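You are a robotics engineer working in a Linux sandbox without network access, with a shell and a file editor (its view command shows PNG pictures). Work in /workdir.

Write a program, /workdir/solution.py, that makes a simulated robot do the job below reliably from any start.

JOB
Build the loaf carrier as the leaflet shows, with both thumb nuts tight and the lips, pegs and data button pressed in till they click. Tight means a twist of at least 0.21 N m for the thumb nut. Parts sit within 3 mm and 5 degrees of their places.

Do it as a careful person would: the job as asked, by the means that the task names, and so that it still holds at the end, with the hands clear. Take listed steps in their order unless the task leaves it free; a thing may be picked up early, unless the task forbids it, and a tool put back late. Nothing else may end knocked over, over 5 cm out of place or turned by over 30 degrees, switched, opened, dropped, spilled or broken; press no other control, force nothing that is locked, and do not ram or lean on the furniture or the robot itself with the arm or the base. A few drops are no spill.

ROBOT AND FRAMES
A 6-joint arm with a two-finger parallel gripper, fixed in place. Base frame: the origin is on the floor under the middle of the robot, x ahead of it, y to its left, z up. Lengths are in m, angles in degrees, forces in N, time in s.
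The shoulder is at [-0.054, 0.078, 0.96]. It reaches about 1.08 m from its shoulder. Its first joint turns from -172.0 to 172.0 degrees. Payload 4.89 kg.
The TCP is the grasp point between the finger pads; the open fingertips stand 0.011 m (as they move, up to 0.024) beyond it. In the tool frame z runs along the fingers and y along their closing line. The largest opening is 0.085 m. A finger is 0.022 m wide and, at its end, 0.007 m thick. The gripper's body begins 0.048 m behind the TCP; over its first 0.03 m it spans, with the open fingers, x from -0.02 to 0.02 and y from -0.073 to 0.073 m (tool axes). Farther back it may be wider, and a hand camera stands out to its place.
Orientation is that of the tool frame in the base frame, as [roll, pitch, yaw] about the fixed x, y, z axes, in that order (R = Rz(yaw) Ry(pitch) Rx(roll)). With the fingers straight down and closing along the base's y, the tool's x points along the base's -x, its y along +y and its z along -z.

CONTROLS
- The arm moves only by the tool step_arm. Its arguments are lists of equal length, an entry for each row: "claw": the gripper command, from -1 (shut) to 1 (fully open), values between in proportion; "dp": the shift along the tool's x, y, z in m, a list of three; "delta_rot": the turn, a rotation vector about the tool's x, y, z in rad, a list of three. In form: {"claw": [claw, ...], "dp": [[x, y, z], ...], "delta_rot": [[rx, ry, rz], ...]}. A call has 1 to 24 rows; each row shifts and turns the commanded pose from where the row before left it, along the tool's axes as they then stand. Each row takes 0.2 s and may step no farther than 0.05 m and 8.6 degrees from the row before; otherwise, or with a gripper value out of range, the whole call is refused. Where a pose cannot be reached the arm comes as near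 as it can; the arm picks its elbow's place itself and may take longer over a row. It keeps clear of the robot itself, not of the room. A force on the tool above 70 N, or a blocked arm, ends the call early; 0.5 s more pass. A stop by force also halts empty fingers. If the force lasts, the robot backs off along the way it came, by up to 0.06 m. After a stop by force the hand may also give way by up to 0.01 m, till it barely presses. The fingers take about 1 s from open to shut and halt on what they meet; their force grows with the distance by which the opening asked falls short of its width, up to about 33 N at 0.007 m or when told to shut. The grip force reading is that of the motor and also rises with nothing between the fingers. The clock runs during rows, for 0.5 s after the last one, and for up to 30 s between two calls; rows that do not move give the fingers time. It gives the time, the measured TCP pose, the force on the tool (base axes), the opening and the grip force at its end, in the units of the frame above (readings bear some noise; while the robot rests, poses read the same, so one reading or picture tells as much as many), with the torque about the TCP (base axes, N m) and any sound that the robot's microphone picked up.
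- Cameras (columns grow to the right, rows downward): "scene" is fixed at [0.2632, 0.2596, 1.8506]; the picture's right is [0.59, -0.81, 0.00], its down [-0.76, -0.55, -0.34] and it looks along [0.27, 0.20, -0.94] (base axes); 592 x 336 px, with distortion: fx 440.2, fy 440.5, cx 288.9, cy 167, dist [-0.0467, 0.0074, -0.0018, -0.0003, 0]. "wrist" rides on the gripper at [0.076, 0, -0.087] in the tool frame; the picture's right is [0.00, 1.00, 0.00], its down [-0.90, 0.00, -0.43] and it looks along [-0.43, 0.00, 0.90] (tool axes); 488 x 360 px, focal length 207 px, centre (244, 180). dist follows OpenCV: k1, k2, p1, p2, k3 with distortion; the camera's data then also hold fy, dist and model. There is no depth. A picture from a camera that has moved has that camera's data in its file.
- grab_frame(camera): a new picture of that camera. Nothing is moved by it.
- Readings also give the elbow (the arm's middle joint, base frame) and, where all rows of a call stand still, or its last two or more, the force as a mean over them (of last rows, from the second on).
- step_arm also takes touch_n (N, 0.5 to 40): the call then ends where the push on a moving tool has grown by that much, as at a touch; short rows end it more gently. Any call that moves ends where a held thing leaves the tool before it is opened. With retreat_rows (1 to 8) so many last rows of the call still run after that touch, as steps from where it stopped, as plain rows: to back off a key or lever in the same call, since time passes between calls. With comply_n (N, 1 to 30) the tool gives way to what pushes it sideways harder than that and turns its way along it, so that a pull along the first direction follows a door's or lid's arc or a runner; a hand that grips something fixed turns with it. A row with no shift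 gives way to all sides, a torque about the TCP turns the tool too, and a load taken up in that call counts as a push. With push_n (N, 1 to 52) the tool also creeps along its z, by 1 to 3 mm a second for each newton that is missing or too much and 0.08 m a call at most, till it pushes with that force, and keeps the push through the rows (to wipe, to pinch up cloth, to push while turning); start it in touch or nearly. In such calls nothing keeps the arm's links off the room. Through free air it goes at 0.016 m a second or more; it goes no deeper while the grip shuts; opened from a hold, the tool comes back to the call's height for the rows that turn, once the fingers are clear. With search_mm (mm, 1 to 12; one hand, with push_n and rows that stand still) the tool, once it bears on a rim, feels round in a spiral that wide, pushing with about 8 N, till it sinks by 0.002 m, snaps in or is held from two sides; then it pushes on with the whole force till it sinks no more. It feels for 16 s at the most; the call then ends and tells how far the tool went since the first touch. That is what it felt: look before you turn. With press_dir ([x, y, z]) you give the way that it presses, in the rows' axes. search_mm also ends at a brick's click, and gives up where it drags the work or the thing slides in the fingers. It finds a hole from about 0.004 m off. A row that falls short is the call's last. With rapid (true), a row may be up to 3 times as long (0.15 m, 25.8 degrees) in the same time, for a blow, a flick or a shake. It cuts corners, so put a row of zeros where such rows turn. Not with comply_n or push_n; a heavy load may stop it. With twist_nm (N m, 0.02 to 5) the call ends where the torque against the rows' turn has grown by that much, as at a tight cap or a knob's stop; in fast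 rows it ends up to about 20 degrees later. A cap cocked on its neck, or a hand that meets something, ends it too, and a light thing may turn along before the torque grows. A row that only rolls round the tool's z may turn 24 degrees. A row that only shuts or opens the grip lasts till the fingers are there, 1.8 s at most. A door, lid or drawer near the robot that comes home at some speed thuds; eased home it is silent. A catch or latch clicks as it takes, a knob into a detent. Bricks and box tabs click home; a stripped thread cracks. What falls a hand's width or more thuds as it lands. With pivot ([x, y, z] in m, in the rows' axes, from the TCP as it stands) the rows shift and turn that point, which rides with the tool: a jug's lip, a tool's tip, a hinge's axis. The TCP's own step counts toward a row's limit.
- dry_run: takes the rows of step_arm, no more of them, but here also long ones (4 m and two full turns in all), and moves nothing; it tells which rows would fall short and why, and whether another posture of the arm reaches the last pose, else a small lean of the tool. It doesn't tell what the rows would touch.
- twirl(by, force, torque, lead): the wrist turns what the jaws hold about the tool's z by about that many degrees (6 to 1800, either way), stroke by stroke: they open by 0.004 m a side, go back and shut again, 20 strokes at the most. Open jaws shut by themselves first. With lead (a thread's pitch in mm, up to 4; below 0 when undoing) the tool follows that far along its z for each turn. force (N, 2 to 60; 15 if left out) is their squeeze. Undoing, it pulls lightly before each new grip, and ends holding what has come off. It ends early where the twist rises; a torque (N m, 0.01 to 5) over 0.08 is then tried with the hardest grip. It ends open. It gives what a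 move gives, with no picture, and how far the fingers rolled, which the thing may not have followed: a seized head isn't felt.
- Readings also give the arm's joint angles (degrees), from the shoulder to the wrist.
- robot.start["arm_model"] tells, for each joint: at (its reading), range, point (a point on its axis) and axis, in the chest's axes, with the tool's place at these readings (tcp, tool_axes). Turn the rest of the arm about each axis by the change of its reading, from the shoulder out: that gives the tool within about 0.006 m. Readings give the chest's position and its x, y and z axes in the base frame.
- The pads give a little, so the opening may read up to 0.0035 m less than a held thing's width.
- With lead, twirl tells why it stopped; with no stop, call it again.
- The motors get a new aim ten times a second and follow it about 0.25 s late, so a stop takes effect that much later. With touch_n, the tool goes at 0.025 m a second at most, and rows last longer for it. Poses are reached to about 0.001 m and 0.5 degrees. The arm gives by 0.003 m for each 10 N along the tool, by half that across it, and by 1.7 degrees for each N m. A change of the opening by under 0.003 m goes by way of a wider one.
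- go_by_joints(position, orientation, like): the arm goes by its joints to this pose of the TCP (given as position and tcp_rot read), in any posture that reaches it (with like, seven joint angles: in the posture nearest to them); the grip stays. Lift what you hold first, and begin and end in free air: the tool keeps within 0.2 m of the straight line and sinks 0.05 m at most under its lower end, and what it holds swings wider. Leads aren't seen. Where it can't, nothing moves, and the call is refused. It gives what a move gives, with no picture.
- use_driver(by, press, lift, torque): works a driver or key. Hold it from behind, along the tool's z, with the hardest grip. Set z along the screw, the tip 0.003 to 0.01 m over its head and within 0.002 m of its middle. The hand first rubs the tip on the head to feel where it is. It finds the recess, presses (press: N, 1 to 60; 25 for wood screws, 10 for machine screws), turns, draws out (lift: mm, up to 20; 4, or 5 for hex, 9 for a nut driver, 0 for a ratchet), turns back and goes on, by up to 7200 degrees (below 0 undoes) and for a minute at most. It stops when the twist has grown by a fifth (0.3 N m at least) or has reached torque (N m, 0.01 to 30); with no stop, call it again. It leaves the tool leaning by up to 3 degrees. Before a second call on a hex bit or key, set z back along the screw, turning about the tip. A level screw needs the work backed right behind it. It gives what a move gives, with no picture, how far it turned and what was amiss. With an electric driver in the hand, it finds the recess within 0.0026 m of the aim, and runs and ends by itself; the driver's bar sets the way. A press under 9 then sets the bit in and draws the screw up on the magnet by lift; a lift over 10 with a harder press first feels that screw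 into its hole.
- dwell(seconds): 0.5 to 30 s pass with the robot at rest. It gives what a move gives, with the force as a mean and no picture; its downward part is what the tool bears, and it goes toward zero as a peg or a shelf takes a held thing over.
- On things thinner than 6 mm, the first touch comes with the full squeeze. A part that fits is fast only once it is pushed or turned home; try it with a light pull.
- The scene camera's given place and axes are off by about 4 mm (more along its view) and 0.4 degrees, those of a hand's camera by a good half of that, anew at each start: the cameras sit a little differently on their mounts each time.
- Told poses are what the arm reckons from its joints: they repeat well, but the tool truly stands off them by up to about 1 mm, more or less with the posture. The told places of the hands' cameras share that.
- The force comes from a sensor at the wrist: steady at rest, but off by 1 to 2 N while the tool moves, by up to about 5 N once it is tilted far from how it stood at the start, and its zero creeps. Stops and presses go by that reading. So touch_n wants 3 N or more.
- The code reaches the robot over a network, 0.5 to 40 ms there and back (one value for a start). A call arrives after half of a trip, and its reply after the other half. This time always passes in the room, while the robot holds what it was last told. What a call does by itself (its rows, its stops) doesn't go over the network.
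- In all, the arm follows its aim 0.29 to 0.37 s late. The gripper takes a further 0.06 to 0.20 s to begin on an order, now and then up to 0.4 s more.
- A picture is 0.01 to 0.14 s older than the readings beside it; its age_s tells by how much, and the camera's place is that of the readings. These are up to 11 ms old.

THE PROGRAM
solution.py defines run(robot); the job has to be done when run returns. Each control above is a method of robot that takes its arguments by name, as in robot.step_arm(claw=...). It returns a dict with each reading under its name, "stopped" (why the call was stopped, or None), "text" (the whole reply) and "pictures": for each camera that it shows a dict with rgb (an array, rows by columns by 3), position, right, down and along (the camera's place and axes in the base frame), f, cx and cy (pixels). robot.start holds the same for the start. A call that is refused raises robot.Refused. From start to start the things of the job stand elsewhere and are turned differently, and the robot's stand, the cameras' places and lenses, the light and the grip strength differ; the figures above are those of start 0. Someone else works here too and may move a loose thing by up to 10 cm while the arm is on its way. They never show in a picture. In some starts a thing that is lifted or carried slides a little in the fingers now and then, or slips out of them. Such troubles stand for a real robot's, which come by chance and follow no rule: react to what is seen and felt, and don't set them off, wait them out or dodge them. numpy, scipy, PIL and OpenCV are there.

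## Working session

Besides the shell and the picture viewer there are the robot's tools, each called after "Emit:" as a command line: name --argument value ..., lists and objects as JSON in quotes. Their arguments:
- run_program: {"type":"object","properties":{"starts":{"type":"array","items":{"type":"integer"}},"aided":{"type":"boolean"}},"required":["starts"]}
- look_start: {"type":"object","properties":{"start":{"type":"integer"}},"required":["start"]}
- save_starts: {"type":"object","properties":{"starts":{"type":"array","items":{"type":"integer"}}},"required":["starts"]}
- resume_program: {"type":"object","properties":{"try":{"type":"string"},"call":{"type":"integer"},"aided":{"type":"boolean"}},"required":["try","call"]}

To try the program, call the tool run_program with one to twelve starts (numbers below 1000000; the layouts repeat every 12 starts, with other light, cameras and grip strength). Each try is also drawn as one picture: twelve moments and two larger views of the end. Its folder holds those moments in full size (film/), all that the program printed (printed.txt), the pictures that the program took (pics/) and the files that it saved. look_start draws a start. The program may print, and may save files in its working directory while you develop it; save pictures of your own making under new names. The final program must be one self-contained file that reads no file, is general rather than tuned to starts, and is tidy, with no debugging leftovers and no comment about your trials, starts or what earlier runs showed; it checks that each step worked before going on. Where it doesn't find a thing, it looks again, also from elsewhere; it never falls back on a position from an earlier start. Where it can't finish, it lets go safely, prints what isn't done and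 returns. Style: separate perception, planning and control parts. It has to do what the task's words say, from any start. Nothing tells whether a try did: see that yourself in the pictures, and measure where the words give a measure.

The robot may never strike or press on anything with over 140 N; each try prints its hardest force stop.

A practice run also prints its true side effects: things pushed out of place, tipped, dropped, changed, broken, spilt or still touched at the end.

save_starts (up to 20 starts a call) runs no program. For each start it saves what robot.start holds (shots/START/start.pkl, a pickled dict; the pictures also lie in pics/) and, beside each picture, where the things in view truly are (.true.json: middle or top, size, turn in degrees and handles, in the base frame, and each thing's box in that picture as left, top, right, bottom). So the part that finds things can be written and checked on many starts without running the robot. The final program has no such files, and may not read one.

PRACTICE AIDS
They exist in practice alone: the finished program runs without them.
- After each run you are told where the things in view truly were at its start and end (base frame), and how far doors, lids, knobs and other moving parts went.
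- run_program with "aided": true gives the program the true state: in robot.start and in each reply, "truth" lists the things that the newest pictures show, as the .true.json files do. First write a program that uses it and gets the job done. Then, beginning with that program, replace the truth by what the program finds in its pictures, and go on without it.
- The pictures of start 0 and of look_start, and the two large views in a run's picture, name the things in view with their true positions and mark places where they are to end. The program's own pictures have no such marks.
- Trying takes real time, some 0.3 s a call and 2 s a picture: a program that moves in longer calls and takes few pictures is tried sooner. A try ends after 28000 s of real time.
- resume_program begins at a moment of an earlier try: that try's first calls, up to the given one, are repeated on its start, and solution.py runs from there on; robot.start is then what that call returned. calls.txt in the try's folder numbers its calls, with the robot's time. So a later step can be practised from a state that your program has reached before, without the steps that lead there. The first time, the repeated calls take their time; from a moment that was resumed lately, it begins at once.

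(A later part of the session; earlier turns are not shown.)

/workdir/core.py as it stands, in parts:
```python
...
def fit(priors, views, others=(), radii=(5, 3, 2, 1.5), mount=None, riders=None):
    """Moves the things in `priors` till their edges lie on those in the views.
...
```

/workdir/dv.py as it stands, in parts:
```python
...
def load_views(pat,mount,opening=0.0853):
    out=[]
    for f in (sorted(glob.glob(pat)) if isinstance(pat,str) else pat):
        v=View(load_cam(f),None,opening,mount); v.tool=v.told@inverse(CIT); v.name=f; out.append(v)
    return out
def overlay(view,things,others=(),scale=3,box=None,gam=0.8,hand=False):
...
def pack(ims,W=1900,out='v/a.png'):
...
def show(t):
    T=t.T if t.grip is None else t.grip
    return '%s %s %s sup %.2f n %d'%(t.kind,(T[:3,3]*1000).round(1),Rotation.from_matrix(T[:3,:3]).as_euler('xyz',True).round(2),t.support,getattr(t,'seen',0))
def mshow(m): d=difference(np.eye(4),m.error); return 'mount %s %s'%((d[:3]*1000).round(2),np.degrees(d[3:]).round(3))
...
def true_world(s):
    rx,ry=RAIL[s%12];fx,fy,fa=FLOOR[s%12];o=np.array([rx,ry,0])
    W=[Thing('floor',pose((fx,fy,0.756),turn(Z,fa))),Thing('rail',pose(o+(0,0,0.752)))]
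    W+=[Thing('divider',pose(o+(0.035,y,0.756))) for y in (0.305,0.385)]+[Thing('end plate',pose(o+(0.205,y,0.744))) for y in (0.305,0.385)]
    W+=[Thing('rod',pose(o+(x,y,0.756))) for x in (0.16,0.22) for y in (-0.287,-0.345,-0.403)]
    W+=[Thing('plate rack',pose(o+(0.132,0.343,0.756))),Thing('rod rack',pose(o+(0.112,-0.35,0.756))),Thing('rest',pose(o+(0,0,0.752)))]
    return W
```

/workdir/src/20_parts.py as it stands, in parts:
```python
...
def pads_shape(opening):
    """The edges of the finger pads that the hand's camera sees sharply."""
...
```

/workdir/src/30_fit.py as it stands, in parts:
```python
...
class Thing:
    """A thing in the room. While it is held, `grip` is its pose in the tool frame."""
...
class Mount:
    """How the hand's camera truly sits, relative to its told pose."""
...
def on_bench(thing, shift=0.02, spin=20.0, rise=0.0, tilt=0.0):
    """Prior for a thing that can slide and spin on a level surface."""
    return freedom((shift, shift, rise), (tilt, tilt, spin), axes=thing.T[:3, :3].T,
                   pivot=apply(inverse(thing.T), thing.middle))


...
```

```bash
cd /workdir && cat dv.py kin.py lib0.py exp.py small.py t1.py
```

```text
from core import *
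import core, json, glob
from dev import load_cam, sheet
CIT=pose((0.0756,0,-0.0866),np.stack([(0,1,0),unit((-0.9029,0,-0.4299)),unit((-0.4299,0,0.9029))],1))
def load_views(pat,mount,opening=0.0853):
    out=[]
    for f in (sorted(glob.glob(pat)) if isinstance(pat,str) else pat):
        v=View(load_cam(f),None,opening,mount); v.tool=v.told@inverse(CIT); v.name=f; out.append(v)
    return out
def overlay(view,things,others=(),scale=3,box=None,gam=0.8,hand=False):
    im=cv2.resize(view.rgb[:,:,::-1],None,fx=scale,fy=scale,interpolation=cv2.INTER_CUBIC); im=(255*(im/255.)**gam).astype(np.uint8)
    allp=[]
    for t in things:
        e=Edges(t,view,list(others)+list(things))
        if not len(e): continue
        e.match(1.5); px=view.project(apply(t.pose_in(view),e.local))[0]; allp.append(px)
        for p,ok,w in zip(px,e.found&(np.abs(e.offset)<0.9),e.weight):
            cv2.circle(im,tuple(np.round(((p+0.5)*scale-0.5)*8).astype(int)),8,((0,255,0) if w>0.5 else (255,255,0)) if ok else (255,0,255),-1,cv2.LINE_AA,3)
    if hand:
        m=cv2.resize(view.hand_mask().astype(np.uint8),None,fx=scale,fy=scale,interpolation=cv2.INTER_NEAREST); cv2.drawContours(im,cv2.findContours(m,cv2.RETR_LIST,cv2.CHAIN_APPROX_SIMPLE)[0],-1,(0,255,255),1)
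    if box=='auto':
        if not allp: return im[:20,:20]
        p=np.vstack(allp); box=(max(0,int(p[:,0].min())-12),max(0,int(p[:,1].min())-12),int(p[:,0].max())+12,int(p[:,1].max())+12)
    if box: im=im[box[1]*scale:box[3]*scale,box[0]*scale:box[2]*scale]
    return im
def pack(ims,W=1900,out='v/a.png'):
    rows=[];cur=[];w=0
    for im in list(ims)+[None]:
        if cur and (im is None or w+im.shape[1]>W):
            h=max(i.shape[0] for i in cur); r=np.zeros((h+4,W,3),np.uint8);x=0
            for i in cur: r[:i.shape[0],x:x+i.shape[1]]=i[:,:W];x+=i.shape[1]+4
            rows.append(r);cur=[];w=0
        if im is not None: cur.append(im);w+=im.shape[1]+4
    cv2.imwrite(out,np.vstack(rows))
def show(t):
    T=t.T if t.grip is None else t.grip
    return '%s %s %s sup %.2f n %d'%(t.kind,(T[:3,3]*1000).round(1),Rotation.from_matrix(T[:3,:3]).as_euler('xyz',True).round(2),t.support,getattr(t,'seen',0))
def mshow(m): d=difference(np.eye(4),m.error); return 'mount %s %s'%((d[:3]*1000).round(2),np.degrees(d[3:]).round(3))
RAIL={0:(0.455,0.425),1:(0.555,0.375),2:(0.455,0.425),3:(0.505,0.375),4:(0.555,0.375),5:(0.455,0.425),6:(0.555,0.425),7:(0.455,0.375),8:(0.455,0.475),9:(0.405,0.125),10:(0.405,0.425),11:(0.405,0.425)}
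FLOOR={0:(.656,.44,1),1:(.752,.403,1),2:(.65,.425,0),3:(.714,.358,1),4:(.75,.375,0),5:(.654,.462,-1),6:(.75,.406,1),7:(.65,.375,0),8:(.634,.498,2),9:(.581,.12,0),10:(.628,.431,4),11:(.636,.37,0)}
def true_world(s):
    rx,ry=RAIL[s%12];fx,fy,fa=FLOOR[s%12];o=np.array([rx,ry,0])
    W=[Thing('floor',pose((fx,fy,0.756),turn(Z,fa))),Thing('rail',pose(o+(0,0,0.752)))]
    W+=[Thing('divider',pose(o+(0.035,y,0.756))) for y in (0.305,0.385)]+[Thing('end plate',pose(o+(0.205,y,0.744))) for y in (0.305,0.385)]
    W+=[Thing('rod',pose(o+(x,y,0.756))) for x in (0.16,0.22) for y in (-0.287,-0.345,-0.403)]
    W+=[Thing('plate rack',pose(o+(0.132,0.343,0.756))),Thing('rod rack',pose(o+(0.112,-0.35,0.756))),Thing('rest',pose(o+(0,0,0.752)))]
    return W
import numpy as np, pickle
from scipy.spatial.transform import Rotation as Rot
L1,L2,D4,D5,D6=0.425,0.3922,0.1333,0.0997,0.242
O=np.array([0.06,0,0.96])
def ik(p,R,side=1,flip=1):
    z=R[:,2]; W=np.array(p)-D6*z-O
    r=np.hypot(W[0],W[1])
    if r<D4: return None,-1
    az=np.arctan2(W[1],W[0])-side*np.arcsin(D4/r)
    u=np.array([np.cos(az),np.sin(az),0]); v=np.array([-np.sin(az),np.cos(az),0])
    n=np.cross(z,v); n=n/np.linalg.norm(n)*flip   # J4 -> W
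    J=W-D5*n
    d=np.hypot(J@u,J[2])
    return (az,n,J),L1+L2-d
if __name__=='__main__':
    from lib0 import down
    for i in range(12):
        m=pickle.load(open(f'shots/{i}/start.pkl','rb'))['arm_model']
        P=np.array(m['point']);a=np.radians(m['at'][0]);u=np.array([np.cos(a),np.sin(a),0]);v=np.array([-np.sin(a),np.cos(a),0])
        Q=np.vstack([P,m['tcp']])-P[0]; Q=np.stack([Q@u,Q@v,Q[:,2]],1)
        if i<3: print(Q.round(4).tolist(), np.linalg.norm((Q[3]-Q[1])[[0,2]]),np.linalg.norm((Q[4]-Q[3])[[0,2]]),m['range'])
    print(ik([0.2043,0.448,1.0356],down(0)))
    for (x,y) in [(0.66,0.81),(0.76,0.76),(0.71,0.76),(0.76,0.81),(0.66,0.86),(0.76,0.73),(0.66,0.78),(0.76,0.68)]:
        out=[]
        for name,dx,z in [('low',-0.058,0.795),('low2',-0.045,0.80),('top',-0.012,0.85)]:
            for side in (1,-1):
                best=max((min(ik([x+dx,y,z+h],down(0,l),side)[1] for h in (0,0.015)),l) for l in range(0,91,2))
                out.append((name,side,round(best[0]*1000),best[1]))
        print(x,y,out)
    print('dividers')
    for (x,y) in [(0.49,0.81),(0.59,0.76),(0.59,0.81),(0.49,0.86)]:
        print(x,y,[(l,round(1000*ik([x-0.01,y,0.815],down(0,l))[1])) for l in (0,10,20,30,45,60)])
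import numpy as np, time
from scipy.spatial.transform import Rotation as Rot

def rpy(R): return Rot.from_matrix(R).as_euler('xyz', degrees=True)
def mat(e): return Rot.from_euler('xyz', e, degrees=True).as_matrix()
DOWN = np.array([[-1.,0,0],[0,1,0],[0,0,-1]])
def down(yaw=0, lean=0, side=0):
    "yaw about base z; lean tips the fingers forward (away from the camera side)"
    return Rot.from_euler('z', yaw, degrees=True).as_matrix() @ Rot.from_euler('x', side, degrees=True).as_matrix() @ Rot.from_euler('y', -lean, degrees=True).as_matrix() @ DOWN

class Arm:
    def __init__(s, robot):
        s.r = robot; s.claw = 1.0; s.take(robot.start); s.sync()
        s.claw = min(1, s.last['width']/0.0425-1)
        if s.last['grip_force']>8: s.claw=-1
    def take(s, r):
        s.last = r; s.p = np.array(r['position'], float); s.R = mat(r['tcp_rot'])
        return r
    def sync(s): s.cp, s.cR = s.p.copy(), s.R.copy()
    def rows(s, p, R, step=0.045, turn=8.0):
        rv = Rot.from_matrix(s.cR.T @ R).as_rotvec()
        n = max(1, int(np.ceil(max(np.linalg.norm(p - s.cp)/step, np.degrees(np.linalg.norm(rv))/turn))))
        out = []; Rc = s.cR.copy(); d = (p - s.cp)/n
        for i in range(n):
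            out.append(((Rc.T @ d).tolist(), (rv/n).tolist())); Rc = Rc @ Rot.from_rotvec(rv/n).as_matrix()
        return out
    def move(s, p, R=None, step=0.045, turn=8.0, w=None, hold=0, say=False, **kw):
        p = np.array(p, float); R = s.cR if R is None else R
        if w is not None: s.claw = float(np.clip(w/0.0425-1, -1, 1))
        rows = s.rows(p, R, step, turn) + [([0,0,0],[0,0,0])]*hold
        for i in range(0, len(rows), 24):
            c = rows[i:i+24]
            r = s.take(s.r.step_arm(claw=[s.claw]*len(c), dp=[a for a,b in c], delta_rot=[b for a,b in c], **kw))
            if say: print(r['text'])
            if r['stopped']:
                print('STOPPED', r['stopped']); s.sync(); return r
        s.cp, s.cR = p, R
        return r
    def grip(s, w, say=False):
        s.claw = float(np.clip(w/0.0425-1, -1, 1))
        r = s.take(s.r.step_arm(claw=[s.claw], dp=[[0,0,0]], delta_rot=[[0,0,0]]))
        if say: print(r['text'])
        return r
    def brief(s, tag=''):
        r=s.last
        print(tag, 't',r['t'],'p',r['position'],'rot',r['tcp_rot'],'F',r['force'],'T',r['torque'],'w',r['width'],'g',r['grip_force'],'|',r['stopped'], {k:v for k,v in r.items() if k not in ('t','position','tcp_rot','force','torque','width','grip_force','stopped','text','pictures','joint angles','elbow','chest position','chest axes','truth','arm_model')})
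    def cam_at(s, c, R):
        "TCP position that puts the camera at c"
        return np.array(c) - R @ np.array([0.076, 0, -0.087])
    def look(s, cam='wrist'):
        return s.r.grab_frame(camera=cam)
    def view(s, target, dist, yaw=0, tilt=0, safe=None, up=0.0):
        "camera looks at target from dist, tilt = angle of the optical axis from the vertical"
        R = down(yaw, tilt-25.5)
        ax = R @ np.array([-0.4306,0,0.9026]); dn = R @ np.array([-0.9026,0,-0.4306])
        p = s.cam_at(np.array(target) - ax*dist + dn*up, R)
        if safe is not None:
            if s.cp[2] < safe: s.move([s.cp[0],s.cp[1],safe])
            s.move([p[0],p[1],max(safe,p[2])], R)
        s.move(p, R)
        r = s.look()
        return r
def run(robot):
    a = Arm(robot)
    def err(tag,p,R):
        print(tag,'dp',((a.p-p)*1000).round(1),'dr',np.degrees(Rot.from_matrix(a.R@R.T).as_rotvec()).round(2),a.last['force'],a.last['t'])
    def go(p,R,**k):
        p=np.array(p,float)
        assert ik(p,R)[1]>0.003,p
        r=a.move(p,R,**k)
        if np.linalg.norm(a.p-p)>0.004: print('SHORT',p,r['text']); a.sync()
    p=np.array([0.55,0.1,1.0]);R=down(0)
    go(p,R); err('arrive',p,R)
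    for i in range(3): a.take(robot.dwell(seconds=0.5)); err('dwell',p,R)
    for d in ([0.0005,0,0],[0.0005,0,0],[-0.0005,0,0],[-0.0005,0,0],[0,0.0005,0],[0,0.0005,0],[0,-0.001,0],[0,0,-0.001],[0,0,0.001],[0,0,-0.03],[0.03,0,0],[0,0.03,0],[0,-0.03,0]):
        p=p+d; go(p,R); err(str(d),p,R)
    for yaw,lean in((0.3,0),(0.3,0.3),(0,0),(30,0),(30,20),(0,0)):
        R=down(yaw,lean); go(p,R); err(str((yaw,lean)),p,R)
    def V(tag,t,dist,yaw=0,tilt=0,up=0.02,safe=0.96):
        R = down(yaw, tilt-25.5)
        ax = R @ np.array([-0.4306,0,0.9026]); dn = R @ np.array([-0.9026,0,-0.4306])
        p = a.cam_at(np.array(t) - ax*dist + dn*up, R)
        if a.cp[2]<safe: go([a.cp[0],a.cp[1],safe],a.cR)
        go([p[0],p[1],max(safe,p[2])],R); go(p,R,hold=2); a.look(); print(tag,p.round(3))
    F=np.array([0.581,0.12,0.752])
    V('floor',F,0.24); V('floorL',F+[0,0.1,0],0.16); V('floorR',F+[0,-0.1,0],0.16)
    V('floor90',F+[0,0.1,0],0.17,yaw=90,tilt=20); V('floor-90',F+[0,-0.1,0],0.17,yaw=-90,tilt=20)
    V('floor135',F,0.3,yaw=135,tilt=10); V('floor-135',F,0.3,yaw=-135,tilt=10)
    V('frontR',F+[-0.05,-0.15,0.01],0.16,tilt=55);V('frontL',F+[-0.05,0.15,0.01],0.16,tilt=55)
    V('tie',F+[0.046,0.196,0.12],0.15,tilt=75,up=0.0)
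    V('railL',[0.405,0.225,0.76],0.15);V('railR',[0.405,0.025,0.76],0.15)
    V('rods',[0.565,-0.22,0.85],0.15,tilt=75,up=0.0)
    V('peglying',[0.367,-0.287,0.75],0.14,yaw=-90,tilt=0)
    V('pegup',[0.489,-0.369,0.755],0.14,yaw=-30,tilt=68,up=0.0)
    V('button',[0.393,-0.127,0.75],0.14,yaw=0,tilt=70,up=0.0)
    V('nut',[0.699,-0.119,0.75],0.18,yaw=-90,tilt=50,up=0.0,safe=1.0)
    V('lip',[0.356,0.229,0.75],0.14,yaw=0,tilt=45,up=0.0,safe=1.0)
    V('div',[0.44,0.43,0.79],0.17,yaw=90,tilt=60,up=0.0)
    V('end',[0.61,0.43,0.81],0.2,yaw=90,tilt=45,up=0.01)
    V('endtop',[0.61,0.47,0.86],0.15,yaw=0,tilt=0,up=0.03)
    go([0.55,0.3,1.1],down(0))
    sc=robot.start['pictures']['scene']; c=sc['position']+0.42*sc['along']
    print(c)
    for R in (down(0,90)@Rot.from_euler('z',90,degrees=True).as_matrix(), down(0,90)):
        go(c+[0.1,0,0],R,hold=2); a.look('scene'); a.brief()
    a.grip(0.02); a.look('scene'); a.look(); a.brief()
from dev import *
import glob
RAIL={0:(0.455,0.425),1:(0.555,0.375),2:(0.455,0.425),3:(0.505,0.375),4:(0.555,0.375),5:(0.455,0.425),6:(0.555,0.425),7:(0.455,0.375),8:(0.455,0.475),9:(0.405,0.125),10:(0.405,0.425),11:(0.405,0.425)}
PX={0:[(456,97),(317,251),(428,157),(564,146),(394,78)],1:[(1121,80),(1191,161),(1103,98),(1191,204),(1084,97)],2:[(1815,151),(1667,262),(1731,261),(1764,253),(1665,185)],
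3:[(477,526),(473,574),(444,380),(518,392),(383,492)],4:[(1171,412),(1035,565),(1089,578),(1131,577),(1192,554)],5:[(1766,518),(1838,522),(1709,468),(1767,561),(1800,364)],
6:[(451,873),(532,857),(469,707),(521,685),(549,803)],7:[(1108,725),(1071,755),(1036,830),(1202,726),(966,698)],8:[(1660,821),(1823,858),(1658,713),(1694,816),(1751,886)],
9:[(432,1018),(434,1055),(557,1123),(516,1184),(436,1171)],10:[(1029,1138),(1016,1188),(1076,1092),(1199,1053),(1057,1136)],11:[(1613,1101),(1686,1106),(1753,1023),(1847,1133),(1824,1175)]}
POS={s:[(RAIL[s][0]+0.47-(v-310*(s//3))*0.002,RAIL[s][1]+0.62-(u-640*(s%3))*0.002,0.755) for u,v in PX[s]] for s in PX}
if __name__=='__main__':
  rows=[]
  for s in range(12):
    cams=[load_cam(f) for f in sorted(glob.glob(f'runs/005_start{s}/pics/*_wrist.png'))[1:]]
    row=[]
    print(s,np.round(POS[s],3)[:,:2].tolist())
    for p in POS[s]:
        c2=[]
        for c in cams:
            u,v=proj(c,p)[0]; d=np.array(p)-c['position']; z=d@c['along']
            if z>0 and 20<u<468 and 20<v<(200 if abs(u-244)>45 else 270): c2.append((z,np.degrees(np.arccos(-d[2]/np.linalg.norm(d))),u,v,c))
        a=min(c2,key=lambda t:t[1]); b=max([t for t in c2 if t[0]<0.40],key=lambda t:t[1])
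        for z,_,u,v,c in (a,b):
            k=160/(0.075*206.6/z); M=np.array([[-k,0,80+k*u],[0,-k,80+k*v]])
            row.append(cv2.warpAffine(c['rgb'][:,:,::-1],M,(160,160),flags=cv2.INTER_CUBIC))
    r=np.hstack(row); r=(255*(r/255.)**0.75).astype(np.uint8); cv2.putText(r,str(s),(3,20),0,0.7,(0,255,255),2); rows.append(r)
  cv2.imwrite('v/a.png',np.vstack(rows))
from dv import *
import pickle,time
for s in (0,3,7):
    st=pickle.load(open(f'shots/{s}/start.pkl','rb')); m=st['arm_model']; p=st['pictures']['wrist']
    T=pose(st['position'],np.array(st['chest axes']).T@np.array(m['tool_axes']).T); v=View(p,T,0.085,Mount()); print((inverse(T)@v.told).round(4)[:3].tolist())
for s in range(12):
  for po in (0.5,0.0):
    core.PIXEL_ORIGIN=po
    m=Mount(); V=load_views(f'runs/005_start{s}/pics/*_wrist.png',m)[1:]
    W=true_world(s); t0=time.time()
    pr={t:on_bench(t,rise=0.002,tilt=0.2) for t in W[:6]}
    fit(pr,V,W,mount=m,radii=(5,3,2,2,1.5,1.5))
    print(s,po,mshow(m),show(W[0]),show(W[1]),'%.1fs'%(time.time()-t0))
    if s>1: break
```

```bash
cd /workdir && cat dev.py rect.py mosaic.py; ls runs runs/006_start9 runs/006_start9/pics | head -80; cat runs/006_start9/printed.txt | tail -40; cat shots/0/pics/*scene.true.json | head -c 3000
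```

```text
import json, pickle, numpy as np, cv2
def load_cam(png):
    c=json.load(open(png.replace('.png','.json')))
    for k in ('position','right','down','along'): c[k]=np.array(c[k],float)
    c['rgb']=cv2.imread(png)[:,:,::-1].copy()
    return c
def K(c): return np.array([[c['f'],0,c['cx']],[0,c.get('fy',c['f']),c['cy']],[0,0,1.]])
def ray(c,uv):
    uv=np.array(uv,float).reshape(-1,1,2)
    n=cv2.undistortPoints(uv,K(c),np.array(c.get('dist',[0]*5),float)).reshape(-1,2)
    d=n[:,:1]*c['right']+n[:,1:]*c['down']+c['along']
    return d/np.linalg.norm(d,axis=1,keepdims=True)
def onz(c,uv,z):
    d=ray(c,uv); t=(z-c['position'][2])/d[:,2]
    return c['position']+d*t[:,None]
def proj(c,P):
    P=np.array(P,float).reshape(-1,3)-c['position']
    q=np.stack([P@c['right'],P@c['down'],P@c['along']],1)
    return cv2.projectPoints(q,np.zeros(3),np.zeros(3),K(c),np.array(c.get('dist',[0]*5),float))[0].reshape(-1,2)
def tri(obs):
    A=np.zeros((3,3));b=np.zeros(3)
    for c,uv in obs:
        d=ray(c,uv)[0];M=np.eye(3)-np.outer(d,d);A+=M;b+=M@c['position']
    return np.linalg.solve(A,b)
def sheet(files,out,scale=2,cols=2,rot=True,crop=None):
    ims=[]
    for f in files:
        im=cv2.imread(f) if isinstance(f,str) else f
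        if crop: im=im[crop[1]:crop[3],crop[0]:crop[2]]
        if rot: im=cv2.rotate(im,cv2.ROTATE_180)
        ims.append(cv2.resize(im,None,fx=scale,fy=scale,interpolation=cv2.INTER_CUBIC))
    while len(ims)%cols: ims.append(ims[0]*0)
    cv2.imwrite(out,np.vstack([np.hstack(ims[k:k+cols]) for k in range(0,len(ims),cols)]))
from ba import *
def rect(c,o,ax,ay,xr,yr,res,step=0.005,gam=0.7,grid=True):
    o=np.array(o,float);xs=np.arange(xr[0],xr[1],res);ys=np.arange(yr[1],yr[0],-res);A,B=np.meshgrid(xs,ys)
    uv=proj(c,(o+A[...,None]*np.array(ax)+B[...,None]*np.array(ay)).reshape(-1,3)).reshape(A.shape+(2,)).astype(np.float32)
    im=cv2.remap(c['rgb'][:,:,::-1].copy(),uv[...,0],uv[...,1],cv2.INTER_CUBIC).astype(float); im=(255*np.clip(im/np.percentile(im,99.5),0,1)**gam).astype(np.uint8)
    ov=im.copy()
    for k in range(int(np.ceil(xr[0]/step)),int(xr[1]/step)+1):
        u=int(round((k*step-xr[0])/res)); cv2.line(ov,(u,0),(u,len(ys)),(0,255,255),1); 
        if k%2==0: cv2.putText(im,'%g'%round(k*step*1000,1),(u-8,10),0,0.38,(255,255,0));cv2.putText(ov,'%g'%round(k*step*1000,1),(u-8,10),0,0.38,(255,255,0))
    for k in range(int(np.ceil(yr[0]/step)),int(yr[1]/step)+1):
        v=int(round((yr[1]-k*step)/res)); cv2.line(ov,(0,v),(len(xs),v),(0,255,255),1)
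        if k%2==0: cv2.putText(im,'%g'%round(k*step*1000,1),(0,v+3),0,0.38,(255,255,0));cv2.putText(ov,'%g'%round(k*step*1000,1),(0,v+3),0,0.38,(255,255,0))
    return cv2.addWeighted(im,0.75,ov,0.25,0)
def pack(ims,W=1900):
    rows=[];cur=[];w=0
    for im in ims+[None]:
        if im is None or w+im.shape[1]>W:
            h=max(i.shape[0] for i in cur); r=np.zeros((h+4,W,3),np.uint8);x=0
            for i in cur: r[:i.shape[0],x:x+i.shape[1]]=i;x+=i.shape[1]+4
            rows.append(r);cur=[];w=0
        if im is not None: cur.append(im);w+=im.shape[1]+4
    return np.vstack(rows)
if __name__=='__main__':
    x=np.load('x9.npy'); C=lambda i:corr(load_cam('runs/006_start9/pics/%03d_wrist.png'%i),x)
    F=np.array([0.5812,0.1199,0.7555]);Yn=(0,-1,0);Xp=(1,0,0);Zp=(0,0,1)
    ims=[rect(C(35),F,Yn,Xp,(-0.215,-0.015),(-0.075,0.075),0.0002),
     rect(C(65),F+[-0.057,0,0],Yn,Zp,(0.08,0.175),(-0.005,0.02),0.00011),
     rect(C(74),F+[0.0455,0.196,0],Yn,Zp,(-0.012,0.012),(0.11,0.15),0.0001,0.002),
     rect(C(89),[0.565,-0.22,0.756],Yn,Zp,(-0.012,0.012),(0.10,0.14),0.0001,0.002),
     rect(C(95),[0.367,-0.287,0.75],(-1,0,0),Yn,(-0.025,0.025),(-0.015,0.015),0.0001,0.002),
     rect(C(100),[0.493,-0.363,0.74],(-0.5,-0.866,0),Zp,(-0.015,0.015),(-0.004,0.044),0.00012,0.002),
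     rect(C(65),F+[-0.042,0,0],Yn,Zp,(0.18,0.21),(-0.005,0.025),0.0001,0.002),
     rect(C(119),[0.44,0.425,0.756],Xp,Zp,(-0.05,0.05),(-0.01,0.085),0.0002),
     rect(C(123),[0.61,0.422,0.744],Xp,Zp,(-0.075,0.075),(0,0.125),0.00026),
     rect(C(128),[0.61,0.43,0.86],Xp,(0,1,0),(-0.075,0.075),(-0.015,0.015),0.0002),
    ]
    cv2.imwrite('v/a.png',pack(ims))
from dev import *
import glob
RAIL={0:(0.455,0.425),1:(0.555,0.375),2:(0.455,0.425),3:(0.505,0.375),4:(0.555,0.375),5:(0.455,0.425),6:(0.555,0.425),7:(0.455,0.375),8:(0.455,0.475),9:(0.405,0.125),10:(0.405,0.425),11:(0.405,0.425)}
# gripper mask from the per-pixel maximum brightness over many views
fs=sorted(glob.glob('runs/005_start*/pics/0[0-9][1-9]_wrist.png'))
st=np.array([cv2.imread(f).max(2) for f in fs[::2]])
m=np.percentile(st,85,axis=0)
cv2.imwrite('v/gm.png',np.clip(m*2,0,255).astype(np.uint8))
ok=cv2.erode((m>95).astype(np.uint8),np.ones((15,15)))
out=[]
for s in range(12):
    cams=[load_cam(f) for f in sorted(glob.glob(f'runs/005_start{s}/pics/*_wrist.png'))[1:]]
    rx,ry=RAIL[s]; res=0.002
    X,Y=np.meshgrid(np.arange(rx+0.47,rx-0.15,-res),np.arange(ry+0.62,ry-0.66,-res),indexing='ij')
    P=np.stack([X,Y,X*0+0.755],-1); best=np.full(X.shape,9.);img=np.zeros(X.shape+(3,),np.uint8)
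    for c in cams:
        d=P-c['position']; z=d@c['along']; u=(d@c['right']/z*c['f']+c['cx']).astype(np.float32); v=(d@c['down']/z*c['f']+c['cy']).astype(np.float32)
        o=cv2.remap(ok,u,v,cv2.INTER_NEAREST)>0
        dist=np.linalg.norm(d,axis=-1); o&=(z>0.02)&(dist<best)
        img[o]=cv2.remap(c['rgb'],u,v,cv2.INTER_LINEAR)[o]; best[o]=dist[o]
    img=img[:,:,::-1].copy(); cv2.putText(img,str(s),(5,25),0,0.9,(0,255,255),2); out.append(img[:310,:640])
cv2.imwrite('v/a.png',np.vstack([np.hstack(out[k:k+3]) for k in range(0,12,3)]))
runs:
002_start0
003_start0
004_start6
005_start0
005_start1
005_start10
005_start11
005_start2
005_start3
005_start4
005_start5
005_start6
005_start7
005_start8
005_start9
006_start9

runs/006_start9:
calls.txt
film
film.png
pics
printed.txt
solution.py

runs/006_start9/pics:
000_scene.json
000_scene.png
000_wrist.json
000_wrist.png
030_wrist.json
030_wrist.png
035_wrist.json
035_wrist.png
040_wrist.json
040_wrist.png
045_wrist.json
045_wrist.png
050_wrist.json
050_wrist.png
055_wrist.json
055_wrist.png
059_wrist.json
059_wrist.png
065_wrist.json
065_wrist.png
070_wrist.json
070_wrist.png
074_wrist.json
074_wrist.png
079_wrist.json
079_wrist.png
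084_wrist.json
084_wrist.png
089_wrist.json
089_wrist.png
095_wrist.json
095_wrist.png
100_wrist.json
100_wrist.png
104_wrist.json
104_wrist.png
109_wrist.json
109_wrist.png
114_wrist.json
114_wrist.png
119_wrist.json
119_wrist.png
123_wrist.json
123_wrist.png
128_wrist.json
128_wrist.png
132_scene.json
132_scene.png
134_scene.json
134_scene.png
136_scene.json
136_scene.png
137_wrist.json
peglying [ 0.367 -0.338  0.779]
pegup [ 0.476 -0.361  0.795]
SHORT [ 0.37661885 -0.127       0.78909188] t: 110.9
position: [0.3764, -0.1263, 0.9503]
tcp_rot: [-179.7, 44.7, 180.0]
force: [-2.2, -1.5, 0.7]
torque: [0.17, -0.09, 0.07]
width: 0.0851
grip_force: 0.2
joint angles: [-84.7, -53.1, 0.0, 158.3, 110.8, 45.6, -82.3]
elbow: [0.0361, 0.3391, 1.2152]
out of reach, approached as far as the arm can: row 1 (row 1: the arm would meet the robot's body; short by 0.035 m and 0.0 degrees)
joints allow a turn about the tool's z of: [250.0, -90.0]
chest position: [-0.0, 0.0, 0.96]
chest axes: [[1.0, 0.0, 0.0], [0.0, 1.0, 0.0], [0.0, 0.0, 1.0]]
button [ 0.377 -0.127  0.789]
STOPPED stopped in row 6: the force on the tool passed its limit at 70 N (the readings are from after the stop); the commanded pose is now the measured one
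SHORT [ 0.699      -0.08633171  0.8180476 ] t: 116.7
position: [0.7001, -0.0868, 0.8644]
tcp_rot: [-179.7, 24.5, 90.0]
force: [-0.8, 1.9, 1.8]
torque: [-0.05, -0.04, -0.01]
width: 0.0851
grip_force: 0.0
joint angles: [-10.8, 31.5, 0.0, 97.3, 133.3, 114.1, 78.2]
elbow: [0.2791, -0.0349, 1.322]
joints allow a turn about the tool's z of: [90.0, -250.0]
chest position: [-0.0, 0.0, 0.96]
chest axes: [[1.0, 0.0, 0.0], [0.0, 1.0, 0.0], [0.0, 0.0, 1.0]]
stops so far: 1, the hardest at 70 N
stopped in row 6: the force on the tool passed its limit at 70 N (the readings are from after the stop); the commanded pose is now the measured one
nut [ 0.699 -0.086  0.818]
lip [0.358 0.229 0.792]
div [0.44  0.395 0.846]
end [0.61  0.396 0.902]
endtop [0.671 0.47  0.899]
[0.382184 0.278766 1.380412]
 t 145.9 p [0.4809, 0.2801, 1.3796] rot [89.9, 0.5, 90.0] F [-3.9, -1.9, -0.9] T [-0.01, -0.03, 0.08] w 0.0851 g 0.0 | None {'mean force': [-4.37, -2.7, -0.15], "joints allow a turn about the tool's z of": [80.0, -260.0], 'stops so far': '1, the hardest at 70 N'}
 t 149.4 p [0.4807, 0.2798, 1.3797] rot [-57.2, 89.8, -56.9] F [-3.6, -2.8, -0.1] T [-0.01, 0.08, 0.23] w 0.0851 g 0.0 | None {'mean force': [-3.6, -2.62, -0.26], "joints allow a turn about the tool's z of": [170.0, -170.0], 'stops so far': '1, the hardest at 70 N'}
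 t 151.3 p [0.4807, 0.2798, 1.3797] rot [-56.2, 89.8, -56.0] F [-3.6, -3.1, 0.0] T [-0.02, 0.11, 0.28] w 0.0201 g 0.1 | None {'mean force': [-3.65, -2.91, -0.05], "joints allow a turn about the tool's z of": [170.0, -170.0], 'stops so far': '1, the hardest at 70 N'}
{"time_s": 0.0, "things": [{"name": "carrier floor", "centre": [0.656, 0.44, 0.819], "size": [0.408, 0.132, 0.157], "yaw": -89.0, "tilt": 0, "foot_top_z": [0.74, 0.897], "box": [244, 81, 407, 223]}, {"name": "end plate", "centre": [0.66, 0.81, 0.802], "size": [0.016, 0.132, 0.116], "yaw": -90.0, "tilt": 0, "foot_top_z": [0.744, 0.86], "box": [190, 48, 228, 105]}, {"name": "divider", "centre": [0.49, 0.81, 0.787], "size": [0.01, 0.08, 0.085], "yaw": -90.0, "tilt": 0, "foot_top_z": [0.745, 0.83], "box": [155, 110, 183, 143]}, {"name": "end plate", "centre": [0.66, 0.73, 0.802], "size": [0.016, 0.132, 0.116], "yaw": -90.0, "tilt": 0, "foot_top_z": [0.744, 0.86], "box": [214, 63, 250, 121]}, {"name": "divider", "centre": [0.49, 0.73, 0.787], "size": [0.01, 0.08, 0.085], "yaw": -90.0, "tilt": 0, "foot_top_z": [0.745, 0.83], "box": [179, 125, 206, 159]}, {"name": "fence rod", "centre": [0.615, 0.138, 0.814], "size": [0.012, 0.012, 0.138], "yaw": -90.0, "tilt": 0, "foot_top_z": [0.745, 0.883], "box": [408, 224, 427, 239]}, {"name": "fence rod", "centre": [0.615, 0.08, 0.814], "size": [0.012, 0.012, 0.138], "yaw": -90.0, "tilt": 0, "foot_top_z": [0.745, 0.883], "box": [428, 239, 449, 253]}, {"name": "fence rod", "centre": [0.615, 0.022, 0.814], "size": [0.012, 0.012, 0.138], "yaw": -90.0, "tilt": 0, "foot_top_z": [0.745, 0.883], "box": [448, 254, 472, 266]}, {"name": "fence rod", "centre": [0.675, 0.138, 0.814], "size": [0.012, 0.012, 0.138], "yaw": -90.0, "tilt": 0, "foot_top_z": [0.745, 0.883], "box": [420, 203, 439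, 220]}, {"name": "fence rod", "centre": [0.675, 0.08, 0.814], "size": [0.012, 0.012, 0.138], "yaw": -90.0, "tilt": 0, "foot_top_z": [0.745, 0.883], "box": [440, 217, 462, 233]}, {"name": "fence rod", "centre": [0.675, 0.022, 0.814], "size": [0.012, 0.012, 0.138], "yaw": -90.0, "tilt": 0, "foot_top_z": [0.745, 0.883], "box": [460, 232, 484, 246]}, {"name": "top rail", "centre": [0.455, 0.425, 0.756], "size": [0.408, 0.04, 0.008], "yaw": -90.0, "tilt": 0, "foot_top_z": [0.752, 0.76], "box": [211, 172, 352, 278]}, {"name": "lip strip", "centre": [0.399, 0.695, 0.748], "size": [0.096, 0.014, 0.016], "yaw": -87.0, "tilt": 0, "foot_top_z": [0.74, 0.756], "box": [168, 169, 201, 194]}, {"name": "lip strip", "centre": [0.486, 0.655, 0.748], "size": [0.096, 0.014, 0.016], "yaw": 2.0, "tilt": 0, "foot_top_z": [0.74, 0.756], "box": [204, 148, 230, 181]}, {"name": "lip strip", "centre": [0.52, 0.299, 0.748], "size": [0.096, 0.014, 0.016], "yaw": 74.0, "tilt": 0, "foot_top_z": [0.74, 0.756], "box": [321, 215, 350, 248]}, {"name": "thumb nut", "centre": [0.419, 0.415, 0.749], "size": [0.032, 0.032, 0.019], "yaw": -143.0, "tilt": 0, "foot_top_z": [0.74, 0.759], "box": [268, 230, 281, 244]}]}
```

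View /workdir/start0/pics/000_scene.png

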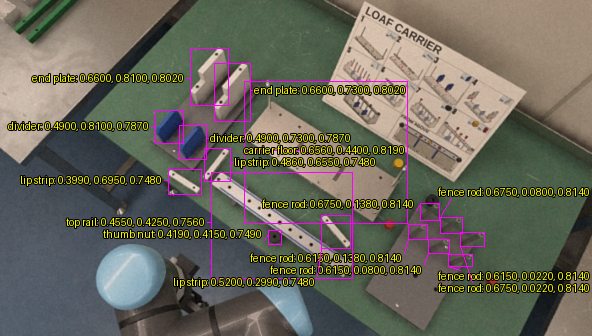

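```bash
cd /workdir && python mosaic.py && cp v/a.png v/mosaic.png && python small.py >/dev/null && cp v/a.png v/small.png
```

```text
(no output)
```

View /workdir/v/mosaic.png

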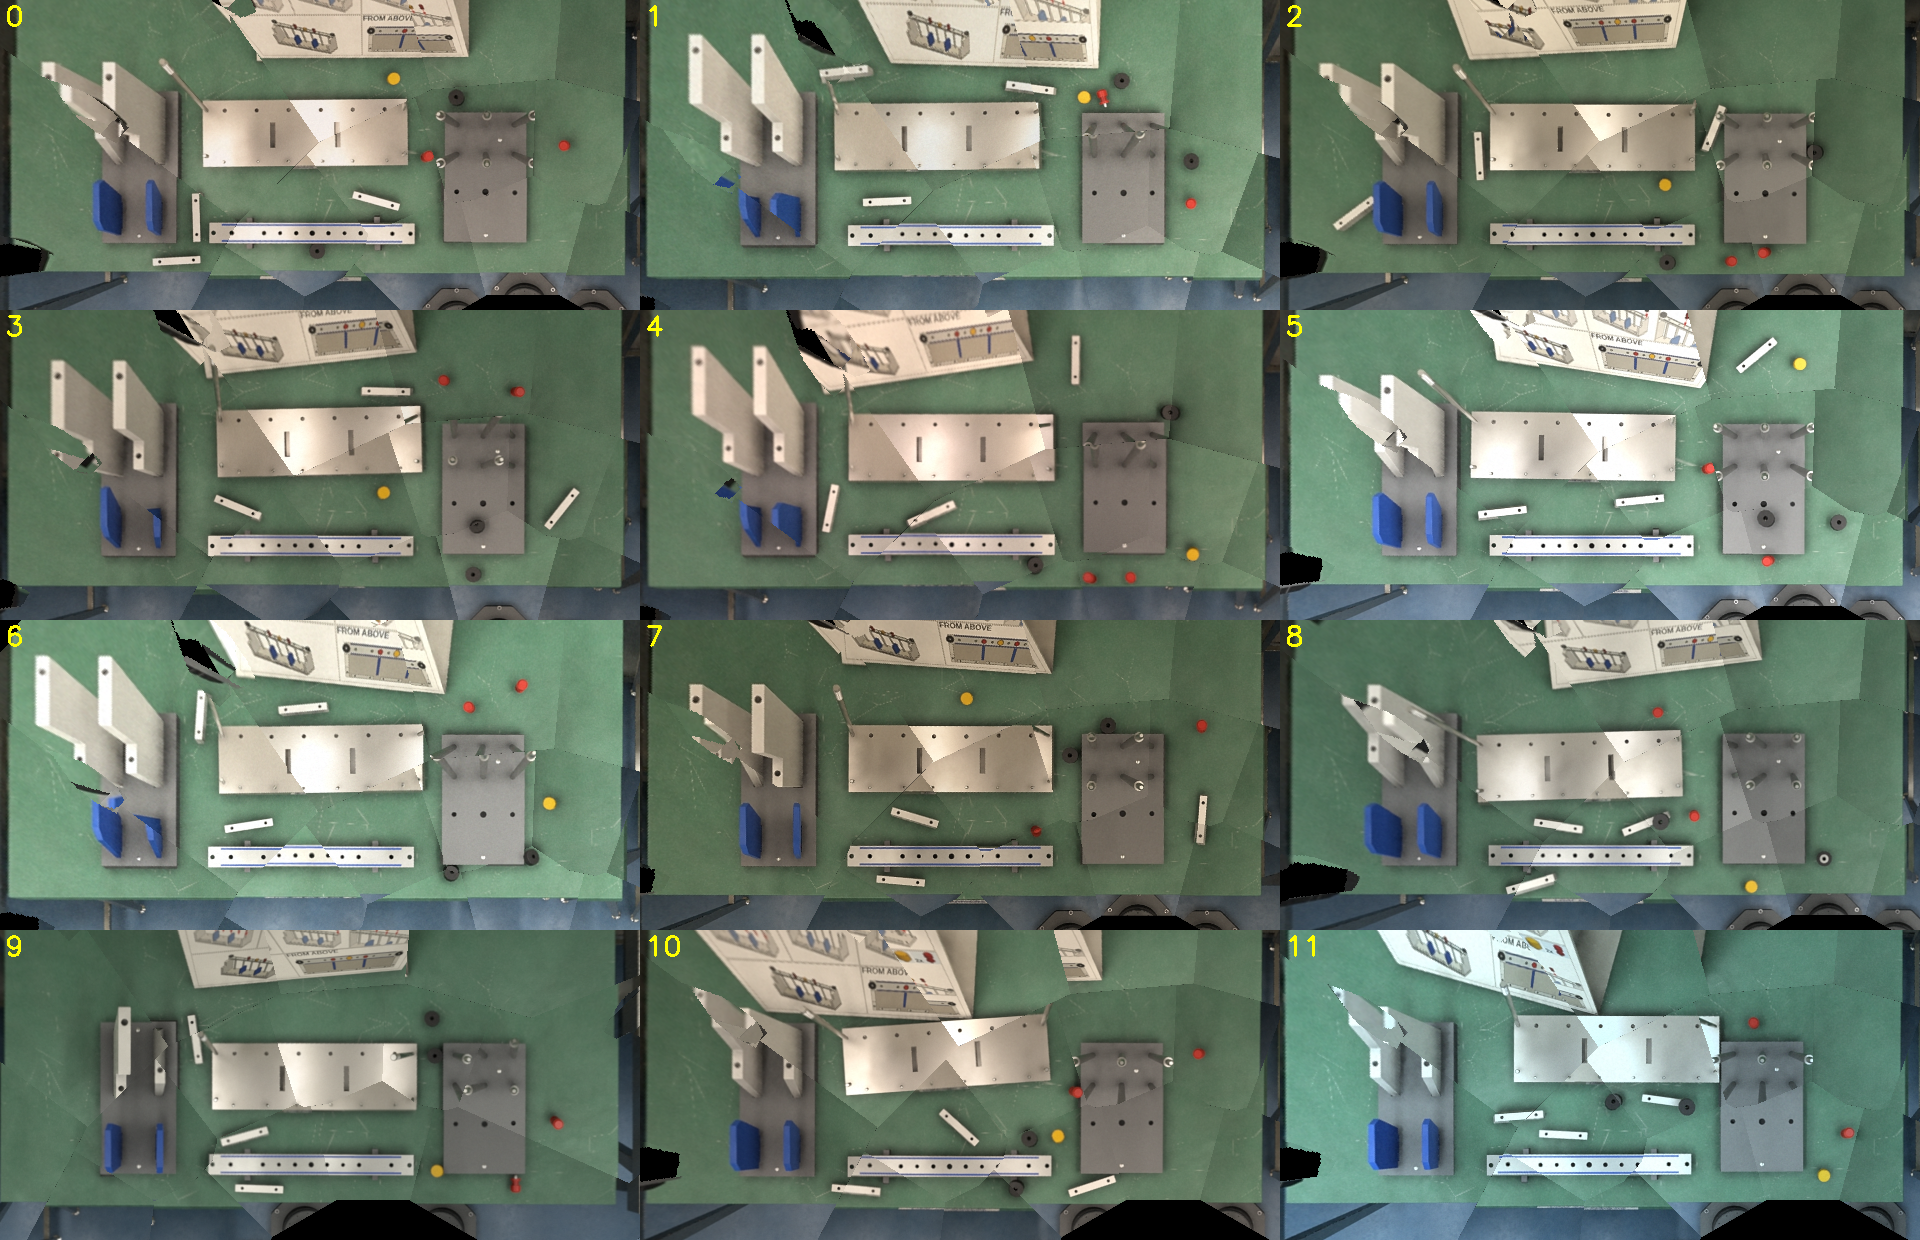

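View /workdir/v/small.png

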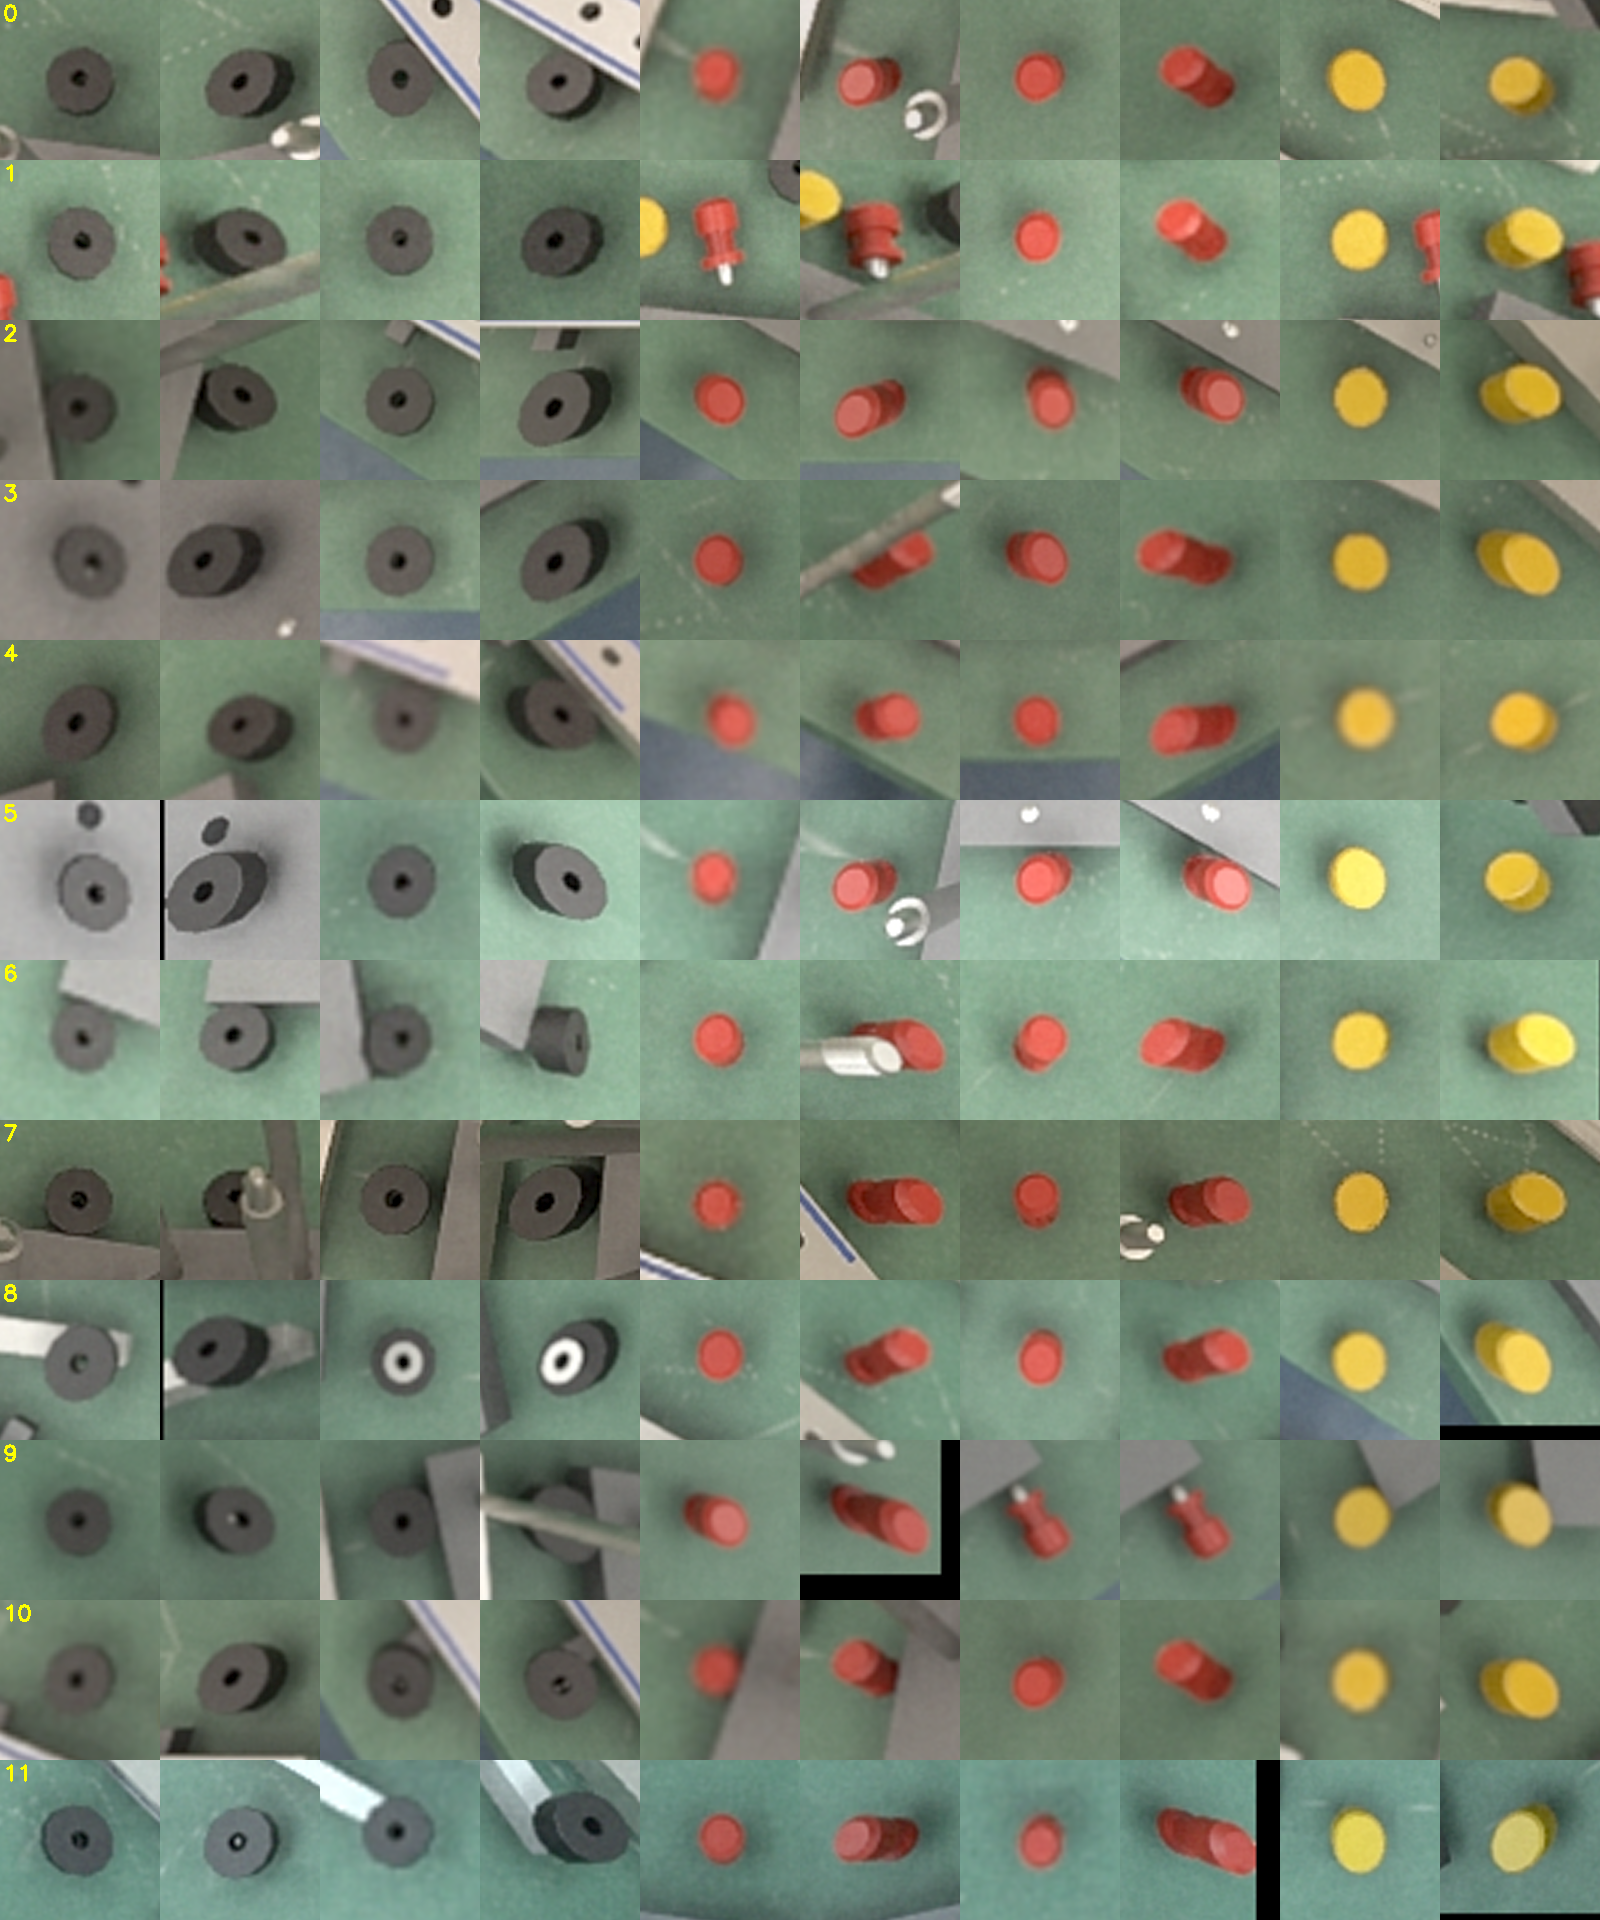

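```bash
cd /workdir && cat > t2.py <<'E'
from dv import *
import pickle
st=pickle.load(open('shots/9/start.pkl','rb')); print(st['arm_model'], st['joint angles'], st['position'], st['tcp_rot'])
m=Mount(); V=load_views('runs/006_start9/pics/*_wrist.png',m,0.0851)
W=true_world(9)
V=V[1:-1]
pr={t:on_bench(t,rise=0.002,tilt=0.2) for t in W[:6]}
fit(pr,V,W,mount=m,radii=(5,3,2,2,1.5,1.5))
print(mshow(m)); [print(show(t)) for t in W[:6]]
ims=[]
for v in (V[1],V[5]):
    p=Thing('pads',v.tool,shape=pads_shape(0.0851)); p.view=v
    ims.append(overlay(v,[p],scale=7,box=(110,195,380,290),gam=0.45))
v=load_views('runs/006_start9/pics/137_wrist.png',m,0.0201)[0]
p=Thing('pads',v.tool,shape=pads_shape(0.0201)); p.view=v
ims.append(overlay(v,[p],scale=7,box=(110,180,380,270),gam=0.45))
pack(ims)
E
python t2.py
```

```text
{'at': [-46.6, -13.2, 0.0, 110.23, 97.0, 90.1, -46.59], 'range': [[-170.0, 170.0], [-95.0, 112.0], [0.0, 0.0], [2.0, 164.0], [-66.0, 273.0], [-170.0, 170.0], [-175.0, 175.0]], 'point': [[0.06, 0.0, 0.0], [0.1603, 0.0948, 0.0], [0.1603, 0.0948, 0.0], [-0.0016, 0.0753, 0.4138], [0.2657, -0.2074, 0.3658], [0.358, -0.1201, 0.3658], [0.4265, -0.1928, 0.2657]], 'axis': [[0.0, 0.0, 1.0], [0.7266, 0.687, 0.0], [0.0, 0.0, 0.0], [0.7266, 0.687, 0.0], [-0.7266, -0.687, 0.0], [-0.687, 0.7266, 0.0005], [-0.0016, -0.0008, -1.0]], 'slides': [False, False, False, False, False, False, False], 'tcp': [0.4263, -0.193, 0.1237], 'tool_axes': [[-1.0, 0.0002, 0.0016], [0.0002, 1.0, -0.0008], [-0.0016, -0.0008, -1.0]]} [-46.6, -13.2, 0.0, 110.2, 97.0, 90.1, -46.6] [0.4264, -0.1929, 1.0838] [180.0, -0.1, -180.0]
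mount [ 0.68 -1.07 -1.94] [-0.038  0.31  -0.158]
floor [581.4 119.8 756.3] [0.02 0.14 0.22] sup 0.86 n 5217
rail [405.1 125.4 751.1] [-0.02  0.03  0.03] sup 0.89 n 1900
divider [439.5 430.9 754.5] [ 0.13 -0.05 -0.55] sup 0.80 n 288
divider [439.5 510.7 754.4] [-0.06 -0.03 -1.72] sup 0.82 n 198
end plate [609.9 430.5 743. ] [0.15 0.   0.22] sup 0.86 n 777
end plate [609.8 510.6 742.8] [ 0.17 -0.03  0.09] sup 0.89 n 419
```

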